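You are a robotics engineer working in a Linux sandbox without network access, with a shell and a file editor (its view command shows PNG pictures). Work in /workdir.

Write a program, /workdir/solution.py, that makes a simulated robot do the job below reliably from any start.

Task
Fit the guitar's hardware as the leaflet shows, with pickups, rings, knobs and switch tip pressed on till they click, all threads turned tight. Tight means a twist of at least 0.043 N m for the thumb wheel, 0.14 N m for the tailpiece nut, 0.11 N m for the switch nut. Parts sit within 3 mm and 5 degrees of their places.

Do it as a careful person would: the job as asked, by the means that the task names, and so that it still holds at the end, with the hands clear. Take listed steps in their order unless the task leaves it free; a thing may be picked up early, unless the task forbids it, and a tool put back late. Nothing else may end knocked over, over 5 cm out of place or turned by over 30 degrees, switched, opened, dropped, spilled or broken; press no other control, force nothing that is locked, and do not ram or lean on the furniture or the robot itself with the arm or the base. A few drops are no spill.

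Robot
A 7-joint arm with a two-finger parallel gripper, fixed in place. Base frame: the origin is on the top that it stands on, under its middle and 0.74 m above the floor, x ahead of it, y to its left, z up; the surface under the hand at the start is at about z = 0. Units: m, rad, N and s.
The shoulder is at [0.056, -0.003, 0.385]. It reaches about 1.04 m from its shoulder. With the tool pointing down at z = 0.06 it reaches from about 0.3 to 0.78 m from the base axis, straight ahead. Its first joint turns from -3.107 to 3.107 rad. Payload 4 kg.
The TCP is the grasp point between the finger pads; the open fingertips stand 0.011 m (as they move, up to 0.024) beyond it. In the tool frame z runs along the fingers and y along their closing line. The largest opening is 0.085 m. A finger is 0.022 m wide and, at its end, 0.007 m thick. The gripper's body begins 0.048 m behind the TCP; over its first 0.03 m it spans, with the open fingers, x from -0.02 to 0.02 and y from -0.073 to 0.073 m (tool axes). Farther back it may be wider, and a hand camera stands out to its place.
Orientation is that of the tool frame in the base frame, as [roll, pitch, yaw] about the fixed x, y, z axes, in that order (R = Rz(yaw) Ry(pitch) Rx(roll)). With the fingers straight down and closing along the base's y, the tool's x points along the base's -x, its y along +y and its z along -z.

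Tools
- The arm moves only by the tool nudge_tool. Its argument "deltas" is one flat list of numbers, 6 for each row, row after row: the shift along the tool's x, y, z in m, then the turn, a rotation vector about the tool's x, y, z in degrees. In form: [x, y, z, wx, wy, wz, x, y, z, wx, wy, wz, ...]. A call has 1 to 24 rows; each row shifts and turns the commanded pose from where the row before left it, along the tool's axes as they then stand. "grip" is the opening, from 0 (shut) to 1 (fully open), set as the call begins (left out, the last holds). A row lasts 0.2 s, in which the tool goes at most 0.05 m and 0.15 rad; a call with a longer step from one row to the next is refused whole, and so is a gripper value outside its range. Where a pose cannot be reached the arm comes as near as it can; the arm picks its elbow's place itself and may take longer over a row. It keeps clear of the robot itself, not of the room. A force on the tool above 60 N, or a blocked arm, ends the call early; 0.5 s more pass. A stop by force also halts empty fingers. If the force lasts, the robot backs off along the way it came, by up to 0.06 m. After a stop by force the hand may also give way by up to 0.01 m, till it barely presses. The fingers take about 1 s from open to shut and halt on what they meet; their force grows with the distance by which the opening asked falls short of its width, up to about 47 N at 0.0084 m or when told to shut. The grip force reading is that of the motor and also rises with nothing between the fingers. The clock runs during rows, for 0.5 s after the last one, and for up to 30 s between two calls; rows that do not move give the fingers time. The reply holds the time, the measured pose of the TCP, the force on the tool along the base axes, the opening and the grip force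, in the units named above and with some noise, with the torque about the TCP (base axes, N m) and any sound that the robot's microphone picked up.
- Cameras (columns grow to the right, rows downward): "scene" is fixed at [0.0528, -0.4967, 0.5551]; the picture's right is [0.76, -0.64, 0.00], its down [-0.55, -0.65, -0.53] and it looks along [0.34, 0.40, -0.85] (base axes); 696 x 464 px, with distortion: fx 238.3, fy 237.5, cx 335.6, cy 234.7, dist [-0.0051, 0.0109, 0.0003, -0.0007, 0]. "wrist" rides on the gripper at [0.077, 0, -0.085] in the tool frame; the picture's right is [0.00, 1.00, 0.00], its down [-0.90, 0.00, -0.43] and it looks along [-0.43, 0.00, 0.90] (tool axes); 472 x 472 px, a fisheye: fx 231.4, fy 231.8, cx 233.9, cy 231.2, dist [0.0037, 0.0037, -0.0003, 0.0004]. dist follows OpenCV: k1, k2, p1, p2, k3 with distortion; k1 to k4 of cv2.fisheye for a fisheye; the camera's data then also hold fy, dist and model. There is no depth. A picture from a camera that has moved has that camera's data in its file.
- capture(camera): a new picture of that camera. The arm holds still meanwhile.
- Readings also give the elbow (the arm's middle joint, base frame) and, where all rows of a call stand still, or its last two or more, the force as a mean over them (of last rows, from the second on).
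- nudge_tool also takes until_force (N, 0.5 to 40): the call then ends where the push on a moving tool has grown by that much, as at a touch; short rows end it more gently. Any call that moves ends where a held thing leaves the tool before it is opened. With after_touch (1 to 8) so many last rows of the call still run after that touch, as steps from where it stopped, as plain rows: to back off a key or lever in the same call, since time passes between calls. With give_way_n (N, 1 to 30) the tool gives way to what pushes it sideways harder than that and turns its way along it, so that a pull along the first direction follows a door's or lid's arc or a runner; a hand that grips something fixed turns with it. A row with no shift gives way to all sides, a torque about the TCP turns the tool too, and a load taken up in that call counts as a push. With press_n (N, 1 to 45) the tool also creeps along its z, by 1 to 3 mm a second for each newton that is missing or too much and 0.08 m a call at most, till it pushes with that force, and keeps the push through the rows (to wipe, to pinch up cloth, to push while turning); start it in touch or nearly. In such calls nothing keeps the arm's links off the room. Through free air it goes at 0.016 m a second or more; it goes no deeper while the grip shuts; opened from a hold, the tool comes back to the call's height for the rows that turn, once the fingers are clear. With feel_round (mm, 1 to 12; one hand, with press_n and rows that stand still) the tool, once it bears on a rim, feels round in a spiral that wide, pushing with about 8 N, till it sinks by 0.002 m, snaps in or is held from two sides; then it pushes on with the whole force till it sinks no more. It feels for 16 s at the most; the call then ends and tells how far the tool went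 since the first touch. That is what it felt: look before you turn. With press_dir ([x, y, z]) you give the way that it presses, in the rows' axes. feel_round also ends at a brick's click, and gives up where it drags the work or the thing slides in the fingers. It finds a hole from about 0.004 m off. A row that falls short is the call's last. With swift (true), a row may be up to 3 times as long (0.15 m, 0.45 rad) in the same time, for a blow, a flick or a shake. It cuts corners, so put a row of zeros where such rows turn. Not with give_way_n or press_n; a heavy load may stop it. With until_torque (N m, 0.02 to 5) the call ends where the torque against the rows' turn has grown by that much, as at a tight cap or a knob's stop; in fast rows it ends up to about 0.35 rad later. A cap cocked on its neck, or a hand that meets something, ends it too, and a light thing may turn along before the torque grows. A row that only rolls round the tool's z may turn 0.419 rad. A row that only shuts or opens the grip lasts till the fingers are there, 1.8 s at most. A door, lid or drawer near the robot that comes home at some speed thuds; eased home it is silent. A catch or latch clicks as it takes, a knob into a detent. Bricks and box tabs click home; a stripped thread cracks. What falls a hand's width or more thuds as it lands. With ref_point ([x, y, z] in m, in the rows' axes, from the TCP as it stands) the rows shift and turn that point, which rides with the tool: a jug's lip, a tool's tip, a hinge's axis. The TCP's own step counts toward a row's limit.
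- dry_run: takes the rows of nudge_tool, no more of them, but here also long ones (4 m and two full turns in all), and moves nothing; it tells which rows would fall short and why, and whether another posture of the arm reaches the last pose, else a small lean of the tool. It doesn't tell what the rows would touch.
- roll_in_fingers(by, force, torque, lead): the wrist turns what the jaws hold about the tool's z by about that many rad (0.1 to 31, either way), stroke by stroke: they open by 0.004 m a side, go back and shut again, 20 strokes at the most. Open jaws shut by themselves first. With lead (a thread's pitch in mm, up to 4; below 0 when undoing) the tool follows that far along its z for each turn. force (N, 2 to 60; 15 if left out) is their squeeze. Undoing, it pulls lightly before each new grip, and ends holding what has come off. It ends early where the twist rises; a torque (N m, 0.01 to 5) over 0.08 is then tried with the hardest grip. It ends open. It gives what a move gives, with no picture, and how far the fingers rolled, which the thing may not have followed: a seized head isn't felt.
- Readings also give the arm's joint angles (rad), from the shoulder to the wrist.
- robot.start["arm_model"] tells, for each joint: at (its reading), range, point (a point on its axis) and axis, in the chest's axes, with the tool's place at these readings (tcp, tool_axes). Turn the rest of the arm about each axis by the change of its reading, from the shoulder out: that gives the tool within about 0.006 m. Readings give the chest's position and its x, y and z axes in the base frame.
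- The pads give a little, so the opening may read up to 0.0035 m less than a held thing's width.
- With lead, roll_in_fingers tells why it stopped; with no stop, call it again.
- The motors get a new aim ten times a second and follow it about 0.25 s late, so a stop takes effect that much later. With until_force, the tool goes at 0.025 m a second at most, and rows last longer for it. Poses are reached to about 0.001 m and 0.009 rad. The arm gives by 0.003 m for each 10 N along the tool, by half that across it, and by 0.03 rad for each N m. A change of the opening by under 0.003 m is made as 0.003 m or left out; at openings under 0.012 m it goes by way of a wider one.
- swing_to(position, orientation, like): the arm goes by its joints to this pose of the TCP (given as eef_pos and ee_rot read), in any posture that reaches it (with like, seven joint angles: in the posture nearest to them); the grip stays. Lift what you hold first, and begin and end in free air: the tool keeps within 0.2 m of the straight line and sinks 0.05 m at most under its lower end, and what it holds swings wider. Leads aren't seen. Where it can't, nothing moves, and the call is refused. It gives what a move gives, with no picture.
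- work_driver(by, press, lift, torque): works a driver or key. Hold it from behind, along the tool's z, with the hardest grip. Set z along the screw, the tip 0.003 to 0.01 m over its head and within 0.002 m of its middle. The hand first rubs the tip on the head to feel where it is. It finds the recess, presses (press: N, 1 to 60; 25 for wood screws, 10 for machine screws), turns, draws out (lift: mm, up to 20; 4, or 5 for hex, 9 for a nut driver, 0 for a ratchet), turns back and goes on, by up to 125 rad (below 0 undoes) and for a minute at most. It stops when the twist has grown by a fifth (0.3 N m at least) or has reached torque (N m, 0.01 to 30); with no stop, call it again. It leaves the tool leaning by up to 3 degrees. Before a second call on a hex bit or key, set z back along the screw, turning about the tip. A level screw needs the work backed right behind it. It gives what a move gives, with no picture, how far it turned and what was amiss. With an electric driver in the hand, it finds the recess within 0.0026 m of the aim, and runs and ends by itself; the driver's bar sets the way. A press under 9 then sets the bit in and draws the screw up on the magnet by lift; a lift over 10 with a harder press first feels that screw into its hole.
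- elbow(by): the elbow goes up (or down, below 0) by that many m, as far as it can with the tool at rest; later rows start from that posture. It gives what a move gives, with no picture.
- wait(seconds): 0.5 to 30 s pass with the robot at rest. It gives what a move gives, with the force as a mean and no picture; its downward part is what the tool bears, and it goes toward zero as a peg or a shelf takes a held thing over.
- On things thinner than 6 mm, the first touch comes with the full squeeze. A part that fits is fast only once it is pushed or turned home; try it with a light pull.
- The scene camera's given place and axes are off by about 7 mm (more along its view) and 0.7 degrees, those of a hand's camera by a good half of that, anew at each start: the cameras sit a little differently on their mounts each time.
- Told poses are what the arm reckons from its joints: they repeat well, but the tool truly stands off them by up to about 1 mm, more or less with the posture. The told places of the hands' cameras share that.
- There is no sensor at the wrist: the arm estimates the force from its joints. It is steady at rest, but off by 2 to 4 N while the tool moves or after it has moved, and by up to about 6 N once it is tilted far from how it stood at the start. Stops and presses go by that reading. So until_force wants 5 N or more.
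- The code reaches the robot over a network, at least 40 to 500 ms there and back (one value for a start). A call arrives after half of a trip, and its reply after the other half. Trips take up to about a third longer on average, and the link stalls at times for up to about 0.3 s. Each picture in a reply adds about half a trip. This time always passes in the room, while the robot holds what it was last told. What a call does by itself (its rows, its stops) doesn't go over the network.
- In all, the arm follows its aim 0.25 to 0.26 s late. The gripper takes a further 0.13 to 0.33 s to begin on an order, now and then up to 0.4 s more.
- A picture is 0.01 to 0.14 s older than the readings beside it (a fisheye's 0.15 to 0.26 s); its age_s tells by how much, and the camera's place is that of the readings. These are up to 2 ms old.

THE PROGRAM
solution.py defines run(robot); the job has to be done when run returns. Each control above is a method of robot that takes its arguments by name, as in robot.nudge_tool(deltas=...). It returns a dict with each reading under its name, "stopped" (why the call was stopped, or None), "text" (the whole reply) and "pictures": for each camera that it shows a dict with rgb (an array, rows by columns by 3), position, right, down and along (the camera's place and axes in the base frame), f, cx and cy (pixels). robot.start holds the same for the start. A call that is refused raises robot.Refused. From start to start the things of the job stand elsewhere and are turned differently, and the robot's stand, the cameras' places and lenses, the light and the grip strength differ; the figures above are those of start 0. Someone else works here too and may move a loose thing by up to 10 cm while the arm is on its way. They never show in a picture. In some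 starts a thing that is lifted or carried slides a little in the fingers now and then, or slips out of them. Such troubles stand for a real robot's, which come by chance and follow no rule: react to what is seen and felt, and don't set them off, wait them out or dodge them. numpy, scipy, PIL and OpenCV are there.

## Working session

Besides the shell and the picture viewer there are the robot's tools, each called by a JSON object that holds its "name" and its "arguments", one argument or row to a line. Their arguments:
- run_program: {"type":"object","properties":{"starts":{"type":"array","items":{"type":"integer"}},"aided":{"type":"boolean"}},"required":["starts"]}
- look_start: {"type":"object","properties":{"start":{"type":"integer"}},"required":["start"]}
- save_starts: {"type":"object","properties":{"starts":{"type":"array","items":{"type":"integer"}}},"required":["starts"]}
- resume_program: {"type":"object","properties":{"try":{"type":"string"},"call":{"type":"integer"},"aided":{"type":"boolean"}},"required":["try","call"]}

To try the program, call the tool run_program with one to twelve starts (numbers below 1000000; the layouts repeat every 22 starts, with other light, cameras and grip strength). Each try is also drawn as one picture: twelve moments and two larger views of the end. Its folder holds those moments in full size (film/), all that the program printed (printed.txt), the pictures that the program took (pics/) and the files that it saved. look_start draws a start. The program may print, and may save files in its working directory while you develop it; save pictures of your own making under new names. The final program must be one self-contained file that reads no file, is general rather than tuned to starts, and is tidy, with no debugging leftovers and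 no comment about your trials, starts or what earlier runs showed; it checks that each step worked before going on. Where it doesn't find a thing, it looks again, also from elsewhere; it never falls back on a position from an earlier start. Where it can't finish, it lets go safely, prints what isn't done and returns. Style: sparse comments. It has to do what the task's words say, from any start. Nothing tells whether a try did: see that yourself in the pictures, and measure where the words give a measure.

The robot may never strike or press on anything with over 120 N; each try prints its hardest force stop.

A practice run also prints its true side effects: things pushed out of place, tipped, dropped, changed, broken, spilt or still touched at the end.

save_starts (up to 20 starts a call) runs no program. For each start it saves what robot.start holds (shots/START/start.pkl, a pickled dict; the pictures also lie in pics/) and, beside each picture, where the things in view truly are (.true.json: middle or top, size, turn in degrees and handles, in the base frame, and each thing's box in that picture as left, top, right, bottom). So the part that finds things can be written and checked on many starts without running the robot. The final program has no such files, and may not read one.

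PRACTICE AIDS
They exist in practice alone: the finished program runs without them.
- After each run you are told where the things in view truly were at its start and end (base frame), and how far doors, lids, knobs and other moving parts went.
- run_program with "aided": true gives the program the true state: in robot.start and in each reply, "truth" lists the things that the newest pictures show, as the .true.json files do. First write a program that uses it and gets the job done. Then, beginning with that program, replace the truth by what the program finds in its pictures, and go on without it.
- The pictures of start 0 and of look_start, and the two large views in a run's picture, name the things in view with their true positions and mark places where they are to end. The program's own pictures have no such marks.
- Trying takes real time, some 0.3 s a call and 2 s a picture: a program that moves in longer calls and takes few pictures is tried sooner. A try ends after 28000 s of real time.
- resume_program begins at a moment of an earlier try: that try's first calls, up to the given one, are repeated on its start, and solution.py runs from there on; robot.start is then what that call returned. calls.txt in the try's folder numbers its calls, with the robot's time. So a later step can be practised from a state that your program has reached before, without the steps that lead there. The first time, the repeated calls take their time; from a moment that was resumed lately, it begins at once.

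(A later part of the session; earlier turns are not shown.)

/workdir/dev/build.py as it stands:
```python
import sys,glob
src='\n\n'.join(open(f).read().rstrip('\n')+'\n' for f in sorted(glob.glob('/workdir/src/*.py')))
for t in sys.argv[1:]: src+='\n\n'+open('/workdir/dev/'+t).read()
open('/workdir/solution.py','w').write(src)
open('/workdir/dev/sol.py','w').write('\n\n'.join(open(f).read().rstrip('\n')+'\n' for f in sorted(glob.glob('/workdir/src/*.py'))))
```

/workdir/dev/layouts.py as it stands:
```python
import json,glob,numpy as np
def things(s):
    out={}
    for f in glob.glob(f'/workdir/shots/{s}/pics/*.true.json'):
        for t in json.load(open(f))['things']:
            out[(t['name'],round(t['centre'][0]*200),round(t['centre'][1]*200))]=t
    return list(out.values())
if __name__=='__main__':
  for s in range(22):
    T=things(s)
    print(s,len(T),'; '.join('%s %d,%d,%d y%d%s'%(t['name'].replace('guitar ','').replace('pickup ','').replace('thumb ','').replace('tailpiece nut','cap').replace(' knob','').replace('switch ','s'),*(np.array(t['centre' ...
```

```bash
cd /workdir && ls src dev tmp | head -150 && wc -l src/*.py solution.py
```

```text
dev:
ba.py
base.py
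bench.py
bench.sh
bench2.py
bench3.py
build.py
cam.py
ds.py
ed.py
exp.py
fails.py
fuzz.py
h1.npy
layouts.py
mem.sh
plain.py
posts.py
pr.sh
reg_plan.py
reg_see.py
resume.py
rv.py
sol.py
stray_bench.py
stray_cases.py
t_collect.py
t_drop.py
t_flip.py
t_lab.py
t_log.py
t_opt.py
t_x.py

src:
a_base.py
b_arm.py
c_view.py
d_guitar.py
e_parts.py
f_room.py
g_vision.py
h_pilot.py
i_scout.py
j_fitter.py

tmp:
a.png
a.txt
a1.py
b.png
b.txt
bench.pkl
bench_base_0.pkl
bench_base_1.pkl
bench_k3_0.pkl
bench_k3_1.pkl
bench_k6_0.pkl
bench_k6_1.pkl
bench_p1_0.pkl
bench_p1_1.pkl
bench_r1_0.pkl
bench_r1_1.pkl
c.png
c98.pkl
e1.py
e2.py
e3.py
e4.py
e47.py
e48.py
e49.py
e5.py
fz0.txt
fz1.txt
fz_a.txt
fz_b.txt
hop.png
hue.py
idx.pkl
j4.py
l5.py
mem.txt
nut91.pkl
o.png
o1.txt
o2.txt
outP.npy
outl.npy
p0.txt
p1.txt
p2.txt
pk.png
r1.py
r10.py
r11.py
r12.py
r13.py
r14.py
r15.py
r16.py
r2.py
r20.py
r21.py
r22.py
r23.py
r24.py
r25.py
r26.py
r27.py
r28.py
r29.py
r3.py
r30.py
r31.py
r32.py
r33.py
r34.py
r35.py
r36.py
r37.py
r38.py
r39.py
r4.py
r40.py
r41.py
r5.py
r50.py
r51.py
r52.py
r53.py
r54.py
r55.py
r56.py
r57.py
r58.py
r59.py
r6.py
r60.py
r61.py
r62.py
r63.py
r64.py
r65.py
r7.py
r8.py
r9.py
rp_a.txt
rp_b.txt
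    90 src/a_base.py
   154 src/b_arm.py
    82 src/c_view.py
   139 src/d_guitar.py
   190 src/e_parts.py
   183 src/f_room.py
   415 src/g_vision.py
   113 src/h_pilot.py
   141 src/i_scout.py
   516 src/j_fitter.py
  2041 solution.py
  4064 total
```

```bash
cd /workdir && awk 'length>120' src/*.py | head; python dev/build.py && diff <(cat solution.py) tmp/solution_048.py | head -150; cat dev/reg_plan.py | head -60
```

```text
638,647d637
< def finger_places(part, odd, lean):
<     """Costs, heights of the fingertips over a part's underside, and shifts of the pads off its middle."""
<     hold, middle = part.kind.hold, part.extent(UP)
<     places = [(0, height, 0) for height in (sorted({hold, max(hold, 1.5)}) if part.upright else [1.5])]
<     if odd and part.tumbled:
<         places += [(3, max(middle - 3.5, 2.5), 0)]
<         places += [(3, 1.5, 6), (3, 1.5, -6), (6, middle - 1, 0)] if abs(lean) < 0.15 else []
<     return places
< 
< 
1078,1085d1067
< def singled_out(part, views, solids):
<     """The part with a lower score if it would also fit a little way off, as it does on a line or a pattern."""
<     foot, reach = at_height(part.centre, part.bottom), 1.4 * max(part.kind.size)
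<     here, beside = (sweep(part.kind, [part.axes], feet, views, solids)[0].score
<                     for feet in (foot[None], foot + polygon(reach, reach, 0, 32)))
<     return replace(part, score=part.score * np.clip(1.15 - 1.1 * beside / max(here, 0.05), 0.1, 1))
< 
< 
1226,1230c1208,1211
<                 part.score *= colour_match(part, near, solids)
<                 found.append(singled_out(part, near, solids[:0]))
<     for guess in distinct(best_first(found)[:40], [doubt for doubt in room.doubts if doubt.kind is kind])[:8]:
<         near = nearest_views(views, guess.centre, solids)
<         yield singled_out(recognise(replace(guess, tumbled=tumbled), near, room), near, solids)
---
>                 found.append(replace(part, score=part.score * colour_match(part, near, solids)))
>     found = distinct(best_first(found)[:40], [doubt for doubt in room.doubts if doubt.kind is kind])
>     return [recognise(replace(guess, tumbled=tumbled), nearest_views(views, guess.centre, solids), room)
>             for guess in found[:8]]
1447,1448c1428
<         seen = guitar.fit(self.overview(), reaches=(5, 2)) > 0.5
<         if seen and apart(guitar.place(job.x, job.y), place) < 1.3 and guitar.pose[2] < pose[2] + 0.0022:
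---
>         if guitar.fit(self.overview(), reaches=(5, 2)) > 0.5 and apart(guitar.place(job.x, job.y), place) < 1.3:
1480c1460
<             self.note(find_stray(views, room, missing, AREA, True), spare=[missing] * 2)
---
>             self.note(replace(part, tumbled=True) for part in find_stray(views, room, missing, AREA, True))
1490c1470
<         found = list(find_stray(views, room, lost.kind, box, lost.tumbled))
---
>         found = find_stray(views, room, lost.kind, box, lost.tumbled)
1496,1497c1476,1477
<     def note(self, found, spare=()):
<         """Keeps the parts that are sure, and likely ones for the kinds that are still wanted or spare."""
---
>     def note(self, found):
>         """Keeps the parts that are sure, and as many likely ones as are still wanted."""
1501c1481
<         wanted, parts, room.loose = [*room.wanted(), *spare], best_first(found + room.loose), []
---
>         wanted, parts, room.loose = room.wanted(), best_first(found + room.loose), []
1518d1497
<             self.note([])
1528c1507
< REST = -0.013  # the guitar's turn while it is worked on
---
> REST = -0.012  # the guitar's turn while it is worked on
1554c1533,1534
<         solids = self.room.solids(without or part)
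---
>         kind, solids = part.kind, self.room.solids(without or part)
>         heights = sorted({kind.hold, max(kind.hold, 1.5)}) if part.upright else [1.5]
1560c1540
<                 for (risk, height, aside), spare in product(finger_places(part, odd, lean), (11, 6)):
---
>                 for height, spare in product(heights, (11, 6)):
1562,1563c1542,1543
<                     poses = [grip_pose(point + aside * np.cross(way, UP), pointing(bearing(way) - PI / 2, lean),
<                                        width, part.bottom + height) for way in ways]
---
>                     poses = [grip_pose(point, pointing(bearing(way) - PI / 2, lean), width, part.bottom + height)
>                              for way in ways]
1566c1546
<                         cost += extra + risk + (spare < 11) + np.linalg.norm(shift) / 12
---
>                         cost += extra + (spare < 11) + np.linalg.norm(shift) / 12
1931d1910
<             self.astray = None
1962,1963c1941
<             straight = part.tilt < 0.6 if part.kind.round else part.upright and skew < 0.06
<             if part.score > 0.42 and not (distance < 3 and straight):
---
>             if part.score > 0.42 and not (distance < 3 and part.upright and (part.kind.round or skew < 0.06)):
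"""planning-only regression over the layouts"""
import sys,time; sys.path.insert(0,'/workdir/dev')
from rv import *
from layouts import things
import sol
ref=fitter('026_start2',0).room
class R: 
    class Refused(Exception): pass
class Fake(Fitter):
    def __init__(s,n):
        r=R(); r.start=pickle.load(open(f'/workdir/shots/{n}/start.pkl','rb')); super().__init__(r); s.out=[]
        T=things(n); room=s.room
        plate=[t for t in T if t['name']=='switch plate'][0]
        yaw=PI/4 if n==20 else 0.
        pose=vec(412,20,yaw) if n==20 else vec(303,round((plate['centre'][1]*1000+256-21)/50)*50+21,0)
        room.guitar=Guitar(pose); room.frame=pose
        room.walls=[prism(room.place(0,AREA[1][0]-530),pose[2],(3000,1000),2000)]
        room.stand_ups=[(*placed(pose,unplaced(ref.frame,vec(a[0],a[1],0)))[:2],a[2]+yaw,*a[3:]) for a in ref.stand_ups]
        room.rail=Part(RAIL,room.place(-135,-231,4),spin(yaw)); k=0
        for t in T:
            if t['name'] not in NAMES: continue
            p=true_part(t)
            if t['tilt']>5:
                off=unplaced(pose,p.centre); side=bearing(vec(off[0]+135,wrap(off[1]+206,50),0))+yaw
                p.axes=rotation(np.radians(t['tilt'])*heading(side+PI/2)) if p.kind is not TIP else spin(np.radians(t['yaw']))@rotation([0,PI/2,0])
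            if p.kind is SILVER_PICKUP:
                if k: p.kind=BLACK_PICKUP
                k+=1
            room.loose.append(p)
    def go(s,tcp,axes):
        s.tcp,s.axes=np.array(tcp),axes; s.aim=s.tcp,axes; q=s.chain.posture(tcp,axes)
        if q is not None: s.joints=q
    def move(s,tcp,axes=None,**k): s.go(tcp,s.aim[1] if axes is None else axes); return True
    def swing(s,tcp,axes,j): s.go(tcp,axes)
    def settle(s,tcp,axes): s.go(tcp,axes)
    def lift(s,h): s.go(s.tcp+h*UP,s.axes)
    def grip(s,w): s.opening=max(w,s.want or 0); s.squeeze=30
    want=None
    def look(s): 
        v=R(); v.place=s.tcp+s.axes@CAMERA; return v
    def register(s): pass
    def check_guitar(s,job): assert s.look_from(s.room.guitar.place(45,90,300),s.room.guitar.place(45,90))
    def survey(s,*a): raise Impasse('survey')
    def inspect(s,g):
        s.grip(85); V=s.look_round(g.centre,3,(175,215,270),(0.33,0.55,0.8))
        n=sum(not hidden(s.room.screens(),v.place,g.centre[None])[0] for v in V)
        if n<3: s.out.append('views%d/%d'%(n,len(V)))
        return g
    def pick(s,part,take):
        sh=np.linalg.norm(take.shift); l=np.degrees(attitude(take.pose[1])[1])
        if sh or abs(l)>27 or apart(take.pose[0]+take.pose[1][:,2]*20,part.centre)>18 or take.grasp.width!=part.kind.size[0]: s.out.append('pick(l%.0f sh%.0f w%.0f)'%(l,sh,take.grasp.width))
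        g=s.grip; s.grip=lambda w: setattr(s,'opening',max(w,take.grasp.width)); s.squeeze=30
        try: super().pick(part,take)
        finally: del s.grip
    def put_down(s,job=None): super().put_down(job); s.out.append('down(%.0f%s)'%(np.degrees(s.room.loose[-1].tilt),' tilt%.0f'%np.degrees(math.asin(s.axes[2,1])) if abs(s.axes[2,1])>.1 else ''))
    def push_neck(s,turn,pull):
        if abs(s.room.guitar.pose[2]+turn-s.room.frame[2])>.02: s.out.append('turn%.0f'%np.degrees(s.room.guitar.pose[2]+turn-s.room.frame[2]))
        super().push_neck(turn,pull)
    def fasten(s,job):
        s.touch(job,job.kind.catch); s.lift(20)
```

```bash
cd /workdir && cat src/j_fitter.py
```

```text
LEANS = both_ways(0.04, 0.1, 0.18, 0.27, 0.36, 0.45)
STEEP_LEANS = [0.55, -0.55, 0.65, -0.65, 0.75, -0.75, -0.87, -1.0]
REST = -0.013  # the guitar's turn while it is worked on
TURNS = -np.arange(0.06, 0.28, 0.03), np.arange(0.12, 0.28, 0.03)
Take = namedtuple("Take", "pose grasp opening lift shift")


class Carrier(Scout):
    """Takes parts, sets them down, and turns the guitar where its neck covers them."""

    held = grasp = None

    def read(self, reply, keep_aim=False):
        super().read(reply, keep_aim)
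        self.check_hold()

    def holds(self, width, slack=0.0):
        return self.squeeze > 5 and -4.5 - slack < self.opening - width < 2.5 + slack

    def check_hold(self):
        if self.held and not self.holds(self.grasp.width, 0 if self.held.upright else 2):
            self.astray = replace(self.held, centre=self.tcp + self.axes @ self.grasp.offset,
                                  axes=self.axes @ self.grasp.turn, tumbled=True)
            self.held = self.load = None
            raise Trouble(f"the {self.astray.kind.name} left the fingers")

    def takes(self, part, odd=False, without=None):
        """Ways to take a part with their costs, one for each way that it can sit in the fingers."""
        solids = self.room.solids(without or part)
        for extra, ways, point, width, gripped in handles(part, odd):
            lift, shift = way_out(gripped, solids)
            if shift is None:
                continue
            for lean in LEANS + (STEEP_LEANS if odd or not part.upright else []):
                for (risk, height, aside), spare in product(finger_places(part, odd, lean), (11, 6)):
                    opening = min(85, 2 * part.extent(ways[0]) + spare)
                    poses = [grip_pose(point + aside * np.cross(way, UP), pointing(bearing(way) - PI / 2, lean),
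                                       width, part.bottom + height) for way in ways]
                    cost, pose = self.easiest(poses, opening, solids)
                    if pose is not None:
                        cost += extra + risk + (spare < 11) + np.linalg.norm(shift) / 12
                        yield cost, Take(pose, Grasp.of(gripped, *pose, width), opening, lift, shift)
                        break

    def seating(self, job, grasp):
        """The cost of bringing a part in this grasp to its place, and the tool's pose there or None."""
        kind = job.kind
        yaws = np.arange(24) * PI / 12 if kind.round else (PI / 2, -PI / 2)
        poses = [grasp.pose(seated(job, self.room.guitar, kind.engaged, yaw)) for yaw in yaws]
        poses = [pose for pose in poses if abs(pose[1][2, 1]) < 0.05 and pose[1][2, 2] < -0.6]
        return self.easiest(poses, grasp.width + 6, self.room.solids())

    def direct_take(self, part, job):
        """The best way to take the part that also suits its place, or None."""
        best = math.inf, None
        if part.upright or (part.kind.round and part.on_side and part.kind is not CAP):
            for cost, take in self.takes(part):
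                if cost < best[0]:
                    best = min(best, (cost + self.seating(job, take.grasp)[0], take), key=first)
        return best[1]

    def any_take(self, part, without=None):
        """The best way to take the part so as to set it down again, or None."""
        return min(((cost + set_downs(part.kind, take.grasp)[0][0], take)
                    for cost, take in self.takes(part, True, without)), key=first, default=(0, None))[1]

    def pick(self, part, take):
        tcp, axes = take.pose
        over = tcp + (2 * part.extent(UP) + 5) * UP
        self.travel(over, axes, take.opening)
        self.settle(over, axes)
        self.room.loose.remove(part)
        self.astray, unladen = part, self.force[2]
        self.shunned.append(take.pose)
        if not self.lower(tcp[2] + 2, 3) and self.tcp[2] > tcp[2] + 3:
            raise Trouble(f"the fingers did not pass the {part.kind.name}")
        self.settle(tcp, axes)
        self.grip(take.grasp.width - part.kind.squeeze)
        if not self.holds(take.grasp.width, 0 if part.upright else 2):
            raise Trouble(f"the fingers missed the {part.kind.name}")
        self.held, self.grasp, self.astray = part, take.grasp, None
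        self.load = np.c_[Part(part.kind, *take.grasp[:2]).corners(), np.full(27, 2)]
        self.move(self.aim[0] + take.lift * UP, step=6)
        if self.force[2] < unladen - 10:
            self.move(tcp, step=3)
            self.release()
            self.astray = part
            raise Trouble(f"the {part.kind.name} did not come free")
        if take.shift.any() and not self.move(self.aim[0] + take.shift, step=4, until_force=10):
            raise Trouble(f"something is in the {part.kind.name}'s way")
        self.shunned.pop()

    def release(self, spare=6):
        self.held = self.load = None
        self.grip(self.grasp.width + spare)
        self.lift(35)

    def free_spots(self, solids):
        """Places on the bare table with room round them, the handiest first."""
        (left, right), (front, back) = AREA
        spots = vec(*(self.room.place(x, y) for x, y in
                      product(range(left + 50, right - 50, 20), range(front + 50, back - 50, 20))))
        room = gaps(spots, solids).min(1) - max(self.held.kind.size) / 2
        radius = np.linalg.norm((spots - self.chain.shoulder)[:, :2], axis=1)
        cost = np.abs(radius - 450) + np.maximum(0, 250 - spots[:, 0]) * (spots[:, 1] > 0)
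        cost += 0.5 * np.linalg.norm(spots - self.tcp, axis=1) - 4 * np.minimum(room, 60)
        return spots[np.argsort(cost)][room[np.argsort(cost)] > 22]

    def put_down(self, job=None):
        """Sets the held part on the table as upright as it can, if possible where it suits the job."""
        kind, solids, home = self.held.kind, self.room.solids(), self.room.turned(0)
        spots, options = self.free_spots(np.vstack([solids, home.neck()]))[:60:10], []
        for _, lean, height in set_downs(kind, self.grasp):
            for spot, turn in product(spots, both_ways(0.5, 1, 1.5, 2, 2.5)):
                part = Part(kind, spot + height * UP, pointing(self.inward(spot) + turn, lean) @ self.grasp.turn)
                cost, pose = self.easiest([self.grasp.pose(part)], self.grasp.width + 10, solids, 6)
                if pose is not None:
                    options.append((cost, pose, replace(part.settled(0), tumbled=self.held.tumbled or part.tilt > 0.1)))
            if options:
                break
        else:
            raise Trouble(f"there is no room to set the {kind.name} down")
        options.sort(key=first)
        suitable = (option for option in options if job and self.direct_take(option[2], job))
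        _, (tcp, axes), part = next(suitable, options[0])
        self.travel(tcp + 25 * UP, axes)
        self.lower(tcp[2] - 0.5)
        self.room.loose.append(part)
        self.release(10)

    def push_neck(self, turn, pull):
        """Eases the neck aside, and draws it along, with a finger on either side of it."""
        guitar, neck = self.room.guitar, self.room.neck()
        pivot, shift = guitar.place(0, PIVOT), -pull * heading(guitar.pose[2] + PI / 2)
        solids = np.array([solid for solid in self.room.solids() if tuple(solid) not in neck[:-1]])

        def turned(point, axes):
            return pivot + shift + spin(turn) @ (point - pivot), spin(turn) @ axes

        # A grip near the body takes it along most, which undoes its drift to one side.
        drift = unplaced(self.room.frame, pivot)[0] - 4
        for y in (-220, -270, -320, -370, -420)[::1 if drift * turn < 0 else -1]:
            poses = [grip_pose(guitar.place(0, y, 48), pointing(guitar.pose[2] + side, lean), 56, 36)
                     for side, lean in product((PI / 2, -PI / 2), both_ways(0.1))]
            _, pose = self.easiest([pose for pose in poses if self.easiest([turned(*pose)], 66, solids)[1]], 66, solids)
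            if pose is not None:
                break
        else:
            raise Trouble("the neck is out of reach")
        self.travel(pose[0] + 35 * UP, pose[1], 66)
        if self.lower(pose[0][2], 4):
            self.grip(38)
            self.move(*turned(*pose), step=3, rest=2, slack=30)
            self.aim = self.tcp, self.axes
            self.grip(66)
            guitar.pose = vec(*turned(guitar.place(0, 0), UP)[0][:2], guitar.pose[2] + turn)
        self.lift(50)
        self.register()

    def turn_guitar(self, turn=REST):
        """Turns the guitar by this much from how it lay at first, and draws it back if it has slid lengthwise."""
        guitar, frame = self.room.guitar, self.room.frame
        for _ in range(5):
            lack = wrap(frame[2] + turn - guitar.pose[2])
            slid = unplaced(frame, guitar.place(0, PIVOT))[1] - PIVOT
            pull = slid if abs(slid) > 25 else 0
            if abs(lack) < 0.015 and not pull:
                return
            self.push_neck(np.clip(lack + math.copysign(0.012, lack), -0.4, 0.4), pull)

    def free_turns(self, turns):
        """Those of the turns to one side that the things round the guitar leave room for."""
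        least = np.minimum(self.room.turned(REST).leeway() - 1, 5)
        return list(takewhile(lambda turn: (self.room.turned(turn).leeway() > least).all(), turns))

    def uncover(self, part):
        """Turns the guitar just so far that the fingers can get at a part beside it. Returns whether it did."""
        room, best = self.room, (math.inf, None)
        if part.bottom > 20:
            return False
        for turn in [REST] + self.free_turns(TURNS[0]) + self.free_turns(TURNS[1]):
            self.room = room.turned(turn)
            cost = min((cost for cost, _ in self.takes(part, True)), default=math.inf)
            best = min(best, (cost + 8 * abs(turn), turn), key=first)
        self.room = room
        if best[1] is None or abs(room.frame[2] + best[1] - room.guitar.pose[2]) < 0.02:
            return False
        self.turn_guitar(best[1])
        return True

    def slides(self, part):
        """The level shifts that a part has room for, those that end with most room round it first."""
        solids, top, solid = self.room.solids(part), part.centre[2] + part.extent(UP), vec(*part.solid())
        walls = solids[(solids[:, 7] > part.bottom + 2) & (solids[:, 6] < top)]
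        outline, options = placed(solid, polygon(*2 * solid[3:5], top)), []
        for distance, side in product((8, 16, 28, 45, 70), np.arange(16) * PI / 8):
            shift = distance * heading(side)
            room = [gaps(outline + share * shift, walls).min() for share in np.linspace(0, 1, 10)]
            if min(room) > min(room[0], 1) - 0.5:
                around = np.sort(gaps((part.centre + shift)[None], solids[solids[:, 7] > part.bottom + 5])[0])
                options.append((distance / 10 - np.minimum(around[:3], 45) @ [1, 0.5, 0.25], shift))
        return [shift for _, shift in sorted(options, key=first)]

    def way_to_drag(self, part):
        """A pose with the shut fingertips on the part, and a shift after which it can be taken; or None."""
        solids, top = self.room.solids(part), part.centre[2] + part.extent(UP)
        inset = 0.95 if part.kind is RING else 0.55
        spots = [at_height(part.centre + inset * (corner - part.centre), top)
                 for corner in part.corners() if corner[2] > top - 2.5]
        poses = [(spot - axes @ vec(PAD * np.sign(lean), 0, overhang(0)), axes)
                 for spot, lean in product(spots, both_ways(0.18, 0.4, -0.65))
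                 for axes in (pointing(self.room.guitar.pose[2] + yaw, lean) for yaw in np.arange(8) * PI / 4)]

        def is_free(tcp, axes):
            return self.effort(tcp, axes) < math.inf and clearance(solids, tcp, axes, 0) > 1.5

        poses = [pose for pose in poses if is_free(*pose)]
        for shift in self.slides(part)[:30]:
            _, pose = self.easiest([(tcp, axes) for tcp, axes in poses
                                    if all(is_free(tcp + share * shift, axes) for share in (1, 0.6, 0.3))], 0, solids)
            if pose is not None and self.any_take(replace(part, centre=part.centre + shift), part):
                return *pose, shift
        return None

    def drag(self, part):
        """Slides a part into the open. Returns whether it tried."""
        way = self.way_to_drag(part)
        if way:
            tcp, axes, shift = way
            self.travel(tcp + 20 * UP, axes, 0)
            self.settle(tcp + 20 * UP, axes)
            self.shunned.append((tcp, axes))
            if not self.lower(tcp[2] - 4) and self.tcp[2] < tcp[2] + 3:
                self.send(self.rows(self.tcp + shift, self.axes, 3.5)[0], press_n=8, press_dir=(-self.axes[2]).tolist())
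                part.centre = part.centre + shift
            self.lift(40)
        return bool(way)

    def candidates(self, kind, passed):
        """Yields the parts of a kind that were not passed over, and looks farther afield when there is none."""
        for shift, turns, thorough in ((None, (), False), (80, (), False), (0, TURNS[0][:5], False),
                                       (80, TURNS[1][:3], False), (40, (), True), (40, TURNS[0][:5], True)):
            if shift is not None:
                self.turn_guitar([REST, *self.free_turns(turns)][-1])
                self.room.loose = [part for part in self.room.loose if part not in passed]
                self.survey(shift, kind if thorough or kind in self.fallen else None)
            for _ in range(10):
                if self.astray:
                    self.search()
                parts = [part for part in self.room.loose if part.kind is kind and part not in passed]
                if not parts:
                    break
                yield min(parts, key=lambda part: (part.tumbled and part.bottom < 30, apart(part.centre, self.tcp)))

    def fetch(self, job):
        passed = []
        for part in self.candidates(job.kind, passed):
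            if self.any_take(part) is None:
                self.uncover(part)
            part = self.inspect(part)
            if part is None:
                continue
            failures = sum(apart(tcp, part.centre) < 15 + part.kind.size[1] / 2 for tcp, _ in self.shunned)
            if failures % 3 == 2 and self.drag(part):
                continue
            take = self.direct_take(part, job)
            if take:
                return self.pick(part, take)
            take = self.any_take(part)
            if take:
                self.pick(part, take)
                self.put_down(job)
                self.turn_guitar()
            elif not (self.uncover(part) or self.drag(part)):
                passed.append(part)
        raise Impasse(f"no {job.kind.name} could be taken")


class Fitter(Carrier):
    """Fits the parts in the leaflet's order."""

    placed = None  # the part that is thought to lie on the job's place

    def put_on(self, job):
        kind = job.kind
        _, pose = self.seating(job, self.grasp)
        if pose is None:
            raise Trouble(f"the {kind.name}'s place is out of reach")
        (tcp, axes), solids = pose, self.room.solids()
        zero = tcp[2] - kind.engaged
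        goal = next((height for height in np.arange(kind.rest, kind.engaged, 0.5) if
                     clearance(solids, at_height(tcp, zero + height), axes, self.grasp.width + 6) > 1), kind.engaged)
        self.placed, self.clicked = self.held, False
        self.travel(at_height(tcp, zero + 42), axes)
        over = zero + (30 if kind is PLATE else kind.catch + 3)
        if self.lower(over, 4):
            self.settle(at_height(tcp, over), axes)
        for reach in (3, 6, None):
            self.lower(zero + goal - (1.5 if goal == kind.rest else 0))
            if self.tcp[2] < zero + goal + 1.3 or reach is None:
                break
            self.push(8, feel_round=reach)
        if self.tcp[2] > zero + kind.engaged + (3 if kind.thread else 1.3):
            raise Trouble(f"the {kind.name} did not go on")
        self.release()

    def touch(self, job, height):
        """Feels for the job's part from over this height. Returns that of its underside, or None."""
        kind = job.kind
        top = self.room.guitar.place(job.x, job.y, TOP + kind.home + kind.size[2])
        yaws = np.arange(24) * PI / 12 if kind.round else (PI / 2, -PI / 2) + (0, PI) * (kind is not RING)
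        poses = [(top - axes @ vec(PAD * np.sign(lean), 0, overhang(kind.straddle)), axes)
                 for lean in LEANS for axes in (pointing(self.room.guitar.pose[2] + yaw, lean) for yaw in yaws)]
        _, pose = self.easiest(poses, kind.straddle, self.room.solids(), 0.5)
        if pose is None:
            raise Trouble(f"the {kind.name}'s place is out of reach")
        (tcp, axes), zero = pose, pose[0][2] - kind.home
        self.travel(at_height(tcp, zero + max(height + 12, 32 - kind.size[2])), axes, kind.straddle)
        if self.lower(zero + height + 4, 4):
            self.settle(at_height(tcp, zero + height + 4), axes)
            self.lower(tcp[2] - 4.5)
        return self.tcp[2] - zero if self.tcp[2] > tcp[2] - 2.7 else None

    def press(self):
        """Presses on from a touch until the part clicks."""
        for force in (15, 25, 35, 45):
            if not self.clicked:
                self.push(force)
        for _ in range(3):
            if not self.clicked and self.force[2] < 53:
                self.send([[*(-self.axes[2] / 1000), 0, 0, 0], self.STILL])

    def reach_nut(self, job, yaws, leans):
        """Sets the open fingers round a nut at the first yaw, leaning so that they can pass all of them."""
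        nut, solids = seated(job, self.room.guitar, job.kind.home), self.room.solids()
        width = job.kind.size[0]
        for lean in leans:
            poses = [grip_pose(nut.centre, pointing(self.inward(nut.centre) + yaw, lean), width,
                               nut.bottom + job.kind.hold) for yaw in yaws]
            if all(self.easiest([pose], width + 9, solids)[1] for pose in poses):
                tcp, axes = poses[0]
                self.travel(tcp + 30 * UP, axes, width + 9)
                if not self.lower(tcp[2] + 2, 4):
                    raise Trouble(f"the fingers did not pass the {job.kind.name}")
                return self.settle(tcp, axes)
        raise Trouble(f"the {job.kind.name} is out of reach")

    def run_down(self, job, angle):
        """Turns a nut in strokes round its own axis, which also a leaning hand can do."""
        width, stroke, rows = job.kind.size[0], 2.1, 15
        self.reach_nut(job, (stroke / 2, 0, -stroke / 2), (0, 0.18, 0.27, 0.36))
        centre = seated(job, self.room.guitar, job.kind.home).centre
        point = (self.axes.T @ (centre - self.tcp) / 1000).tolist()
        turn = np.degrees(-self.axes[2] * stroke / rows)
        start = self.tcp, self.axes
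        for _ in range(math.ceil(angle / stroke)):
            self.send([self.STILL] + [[0, 0, 0, *turn]] * rows, grip=(width - 9) / 85, ref_point=point)
            if self.stopped or not self.holds(width):
                raise Trouble(f"the {job.kind.name} could not be turned")
            self.send([self.STILL] + [[0, 0, 0, *-turn]] * rows, grip=(width + 9) / 85, ref_point=point)
            if not self.is_at(*start, 2.5):
                raise Trouble("the hand lost its place")
        self.lift(30)

    def screw(self, job, height):
        """Turns a nut until it sinks no more. Returns its height."""
        kind = job.kind
        for _ in range(6):
            self.lift(10)
            before = height
            self.run_down(job, max(6, kind.thread * (height - kind.home) / (kind.rest - kind.home)))
            height = self.touch(job, before)
            if height is None or before - height < 0.35:
                break
        return height

    def tighten(self, job):
        """Turns a nut that is down until the wrist feels its twist. Returns whether it did."""
        for yaw in (0, 0.5, -0.4, 0.9, 0.25, -0.8):
            self.lift(10)
            self.reach_nut(job, (yaw, yaw - 0.5), (0, 0.04, 0.1, 0.18, 0.27, 0.36))
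            self.call("roll_in_fingers", by=0.5, torque=job.kind.twist, lead=0.8)
            tight = "twist" in self.text
            self.grip(job.kind.size[0] + 9)
            if tight:
                return True
        return False

    def fasten(self, job):
        """Makes a part that was put on fast, and checks that it is home."""
        kind = job.kind
        self.astray = replace(seated(job, self.room.guitar, kind.rest), tumbled=True)
        height = self.touch(job, kind.catch)
        if height is not None and kind.rest + 1.5 < height < kind.catch + 3 and not kind.thread:
            self.push(12)
            self.lift(10)
            height = self.touch(job, height)
        if height is None or height > kind.rest + 3 or (kind.lies and not (self.sees(job) or self.sees(job, True))):
            self.lift(30)
            if self.check_guitar(job):
                self.placed = None
                if height is not None and height > kind.rest + 3:
                    self.room.loose.append(replace(seated(job, self.room.guitar, height), score=0.3, tumbled=True))
            raise Trouble(f"the {kind.name} is not on its place")
        if kind.thread:
            self.astray = None
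            height = self.screw(job, height)
        elif kind.clicks:
            self.press()
            self.lift(20)
            height = self.touch(job, height)
        if height is None or abs(height - kind.home) > 1.8 or (kind.clicks and not self.clicked):
            raise Trouble(f"the {kind.name} is not home")
        if kind.thread and not self.tighten(job):
            if kind.two_faced and self.placed.tumbled:
                self.take_off(job)
            raise Trouble(f"the {kind.name} is not tight")
        self.astray = None
        self.lift(30)

    def take_off(self, job):
        """Takes off a nut that fell and now finds no thread, as it is on upside down."""
        nut = seated(job, self.room.guitar, job.kind.home)
        nut.axes, nut.tumbled = nut.axes @ FLIP, True
        self.room.loose.append(nut)
        self.placed = self.astray = None
        take = self.any_take(nut)
        if take:
            self.pick(nut, take)

    def doubt_place(self, job):
        """Looks whether a part that may be on the job's place is clearly somewhere else."""
        known, seat = list(self.room.loose), seated(job, self.room.guitar, job.kind.rest)
        self.search()
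        for part in distinct(self.room.loose, known):
            distance, skew = apart(part.centre, seat.centre), abs(part.axes[:, 0] @ seat.axes[:, 1])
            straight = part.tilt < 0.6 if part.kind.round else part.upright and skew < 0.06
            if part.score > 0.42 and not (distance < 3 and straight):
                self.placed = None
            elif distance < 60:
                self.room.loose.remove(part)

    def fit(self, job):
        self.check_guitar(job)
        if self.placed and self.astray:
            self.doubt_place(job)
        if self.placed is None:
            self.fetch(job)
            self.put_on(job)
            self.check_guitar(job)
        self.turn_guitar()
        self.fasten(job)
        self.placed = None
        self.room.fitted.append(job)
        self.note([])
        self.room.guitar.cavities = [y for y in self.room.guitar.cavities if (0, y) != job[1:]]

    def review(self, done):
        """Strikes off and returns a job whose part nothing holds down and is not plainly on its place, if any."""
        room = self.room
        self.check_guitar(done)
        self.turn_guitar()
        for job, holder in zip(JOBS, JOBS[1:]):
            pinned = holder.kind.thread and holder in room.fitted
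            if job.kind.lies and job in room.fitted and not pinned and not self.sees(job):
                room.fitted.remove(job)
                self.placed = seated(job, room.guitar, job.kind.home)
                return job
        return None

    def free_hand(self):
        if not self.held:
            self.grip(self.opening + 8)
        self.lift(40)
        if self.held:
            self.placed = None
            self.put_down()

    def insist(self, step, *arguments):
        """Does a step, and after a trouble frees the hand and does it again."""
        for attempt in range(10):
            try:
                if attempt:
                    self.free_hand()
                return step(*arguments)
            except Impasse:
                raise
            except Trouble as trouble:
                print(f"Trying again: {trouble}")
        raise Impasse("a step failed every time")

    def work(self):
        self.insist(self.calibrate)
        self.insist(self.survey)
        for job in JOBS:
            self.insist(self.fit, job)
            doubted = self.insist(self.review, job)
            if doubted:
                self.insist(self.fit, doubted)

    def withdraw(self):
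        self.free_hand()
        if self.room.guitar:
            self.turn_guitar()
        self.travel(at_height(self.chain.shoulder + 270 * heading(-0.7), 340), pointing(PI - 0.7), 85)


def run(robot):
    fitter = Fitter(robot)
    for step in (fitter.work, lambda: fitter.insist(fitter.withdraw)):
        try:
            step()
        except Trouble as trouble:
            print(f"Stopped: {trouble}")
    missing = [job.kind.name for job in JOBS if job not in fitter.room.fitted]
    print(f"Not done: {', '.join(missing)}" if missing else "All the hardware is fitted.")
```

```bash
cd /workdir && (time timeout 400 python dev/reg_plan.py 0 5 > tmp/rp_a.txt 2>&1 &  timeout 400 python dev/reg_plan.py 20 8 > tmp/rp_b.txt 2>&1; wait); cut -c1-400 tmp/rp_a.txt tmp/rp_b.txt | tail -20; python dev/build.py && cp solution.py tmp/solution_049.py && rm -rf tmp/src_049 && cp -r src tmp/src_049
```

```text
0 35s pickup ring: turn-13 | switch nut: down(0)
5 14s black pickup: pick(l37 sh12 w38) down(0)
20 21s thumb wheel: down(0) | silver pickup: pick(l15 sh0 w70) down(0) | black knob: turn-8
8 26s gold knob: turn8 turn-1 | black knob: turn-8
real	0m49.938s
user	0m46.365s
sys	0m3.238s
```

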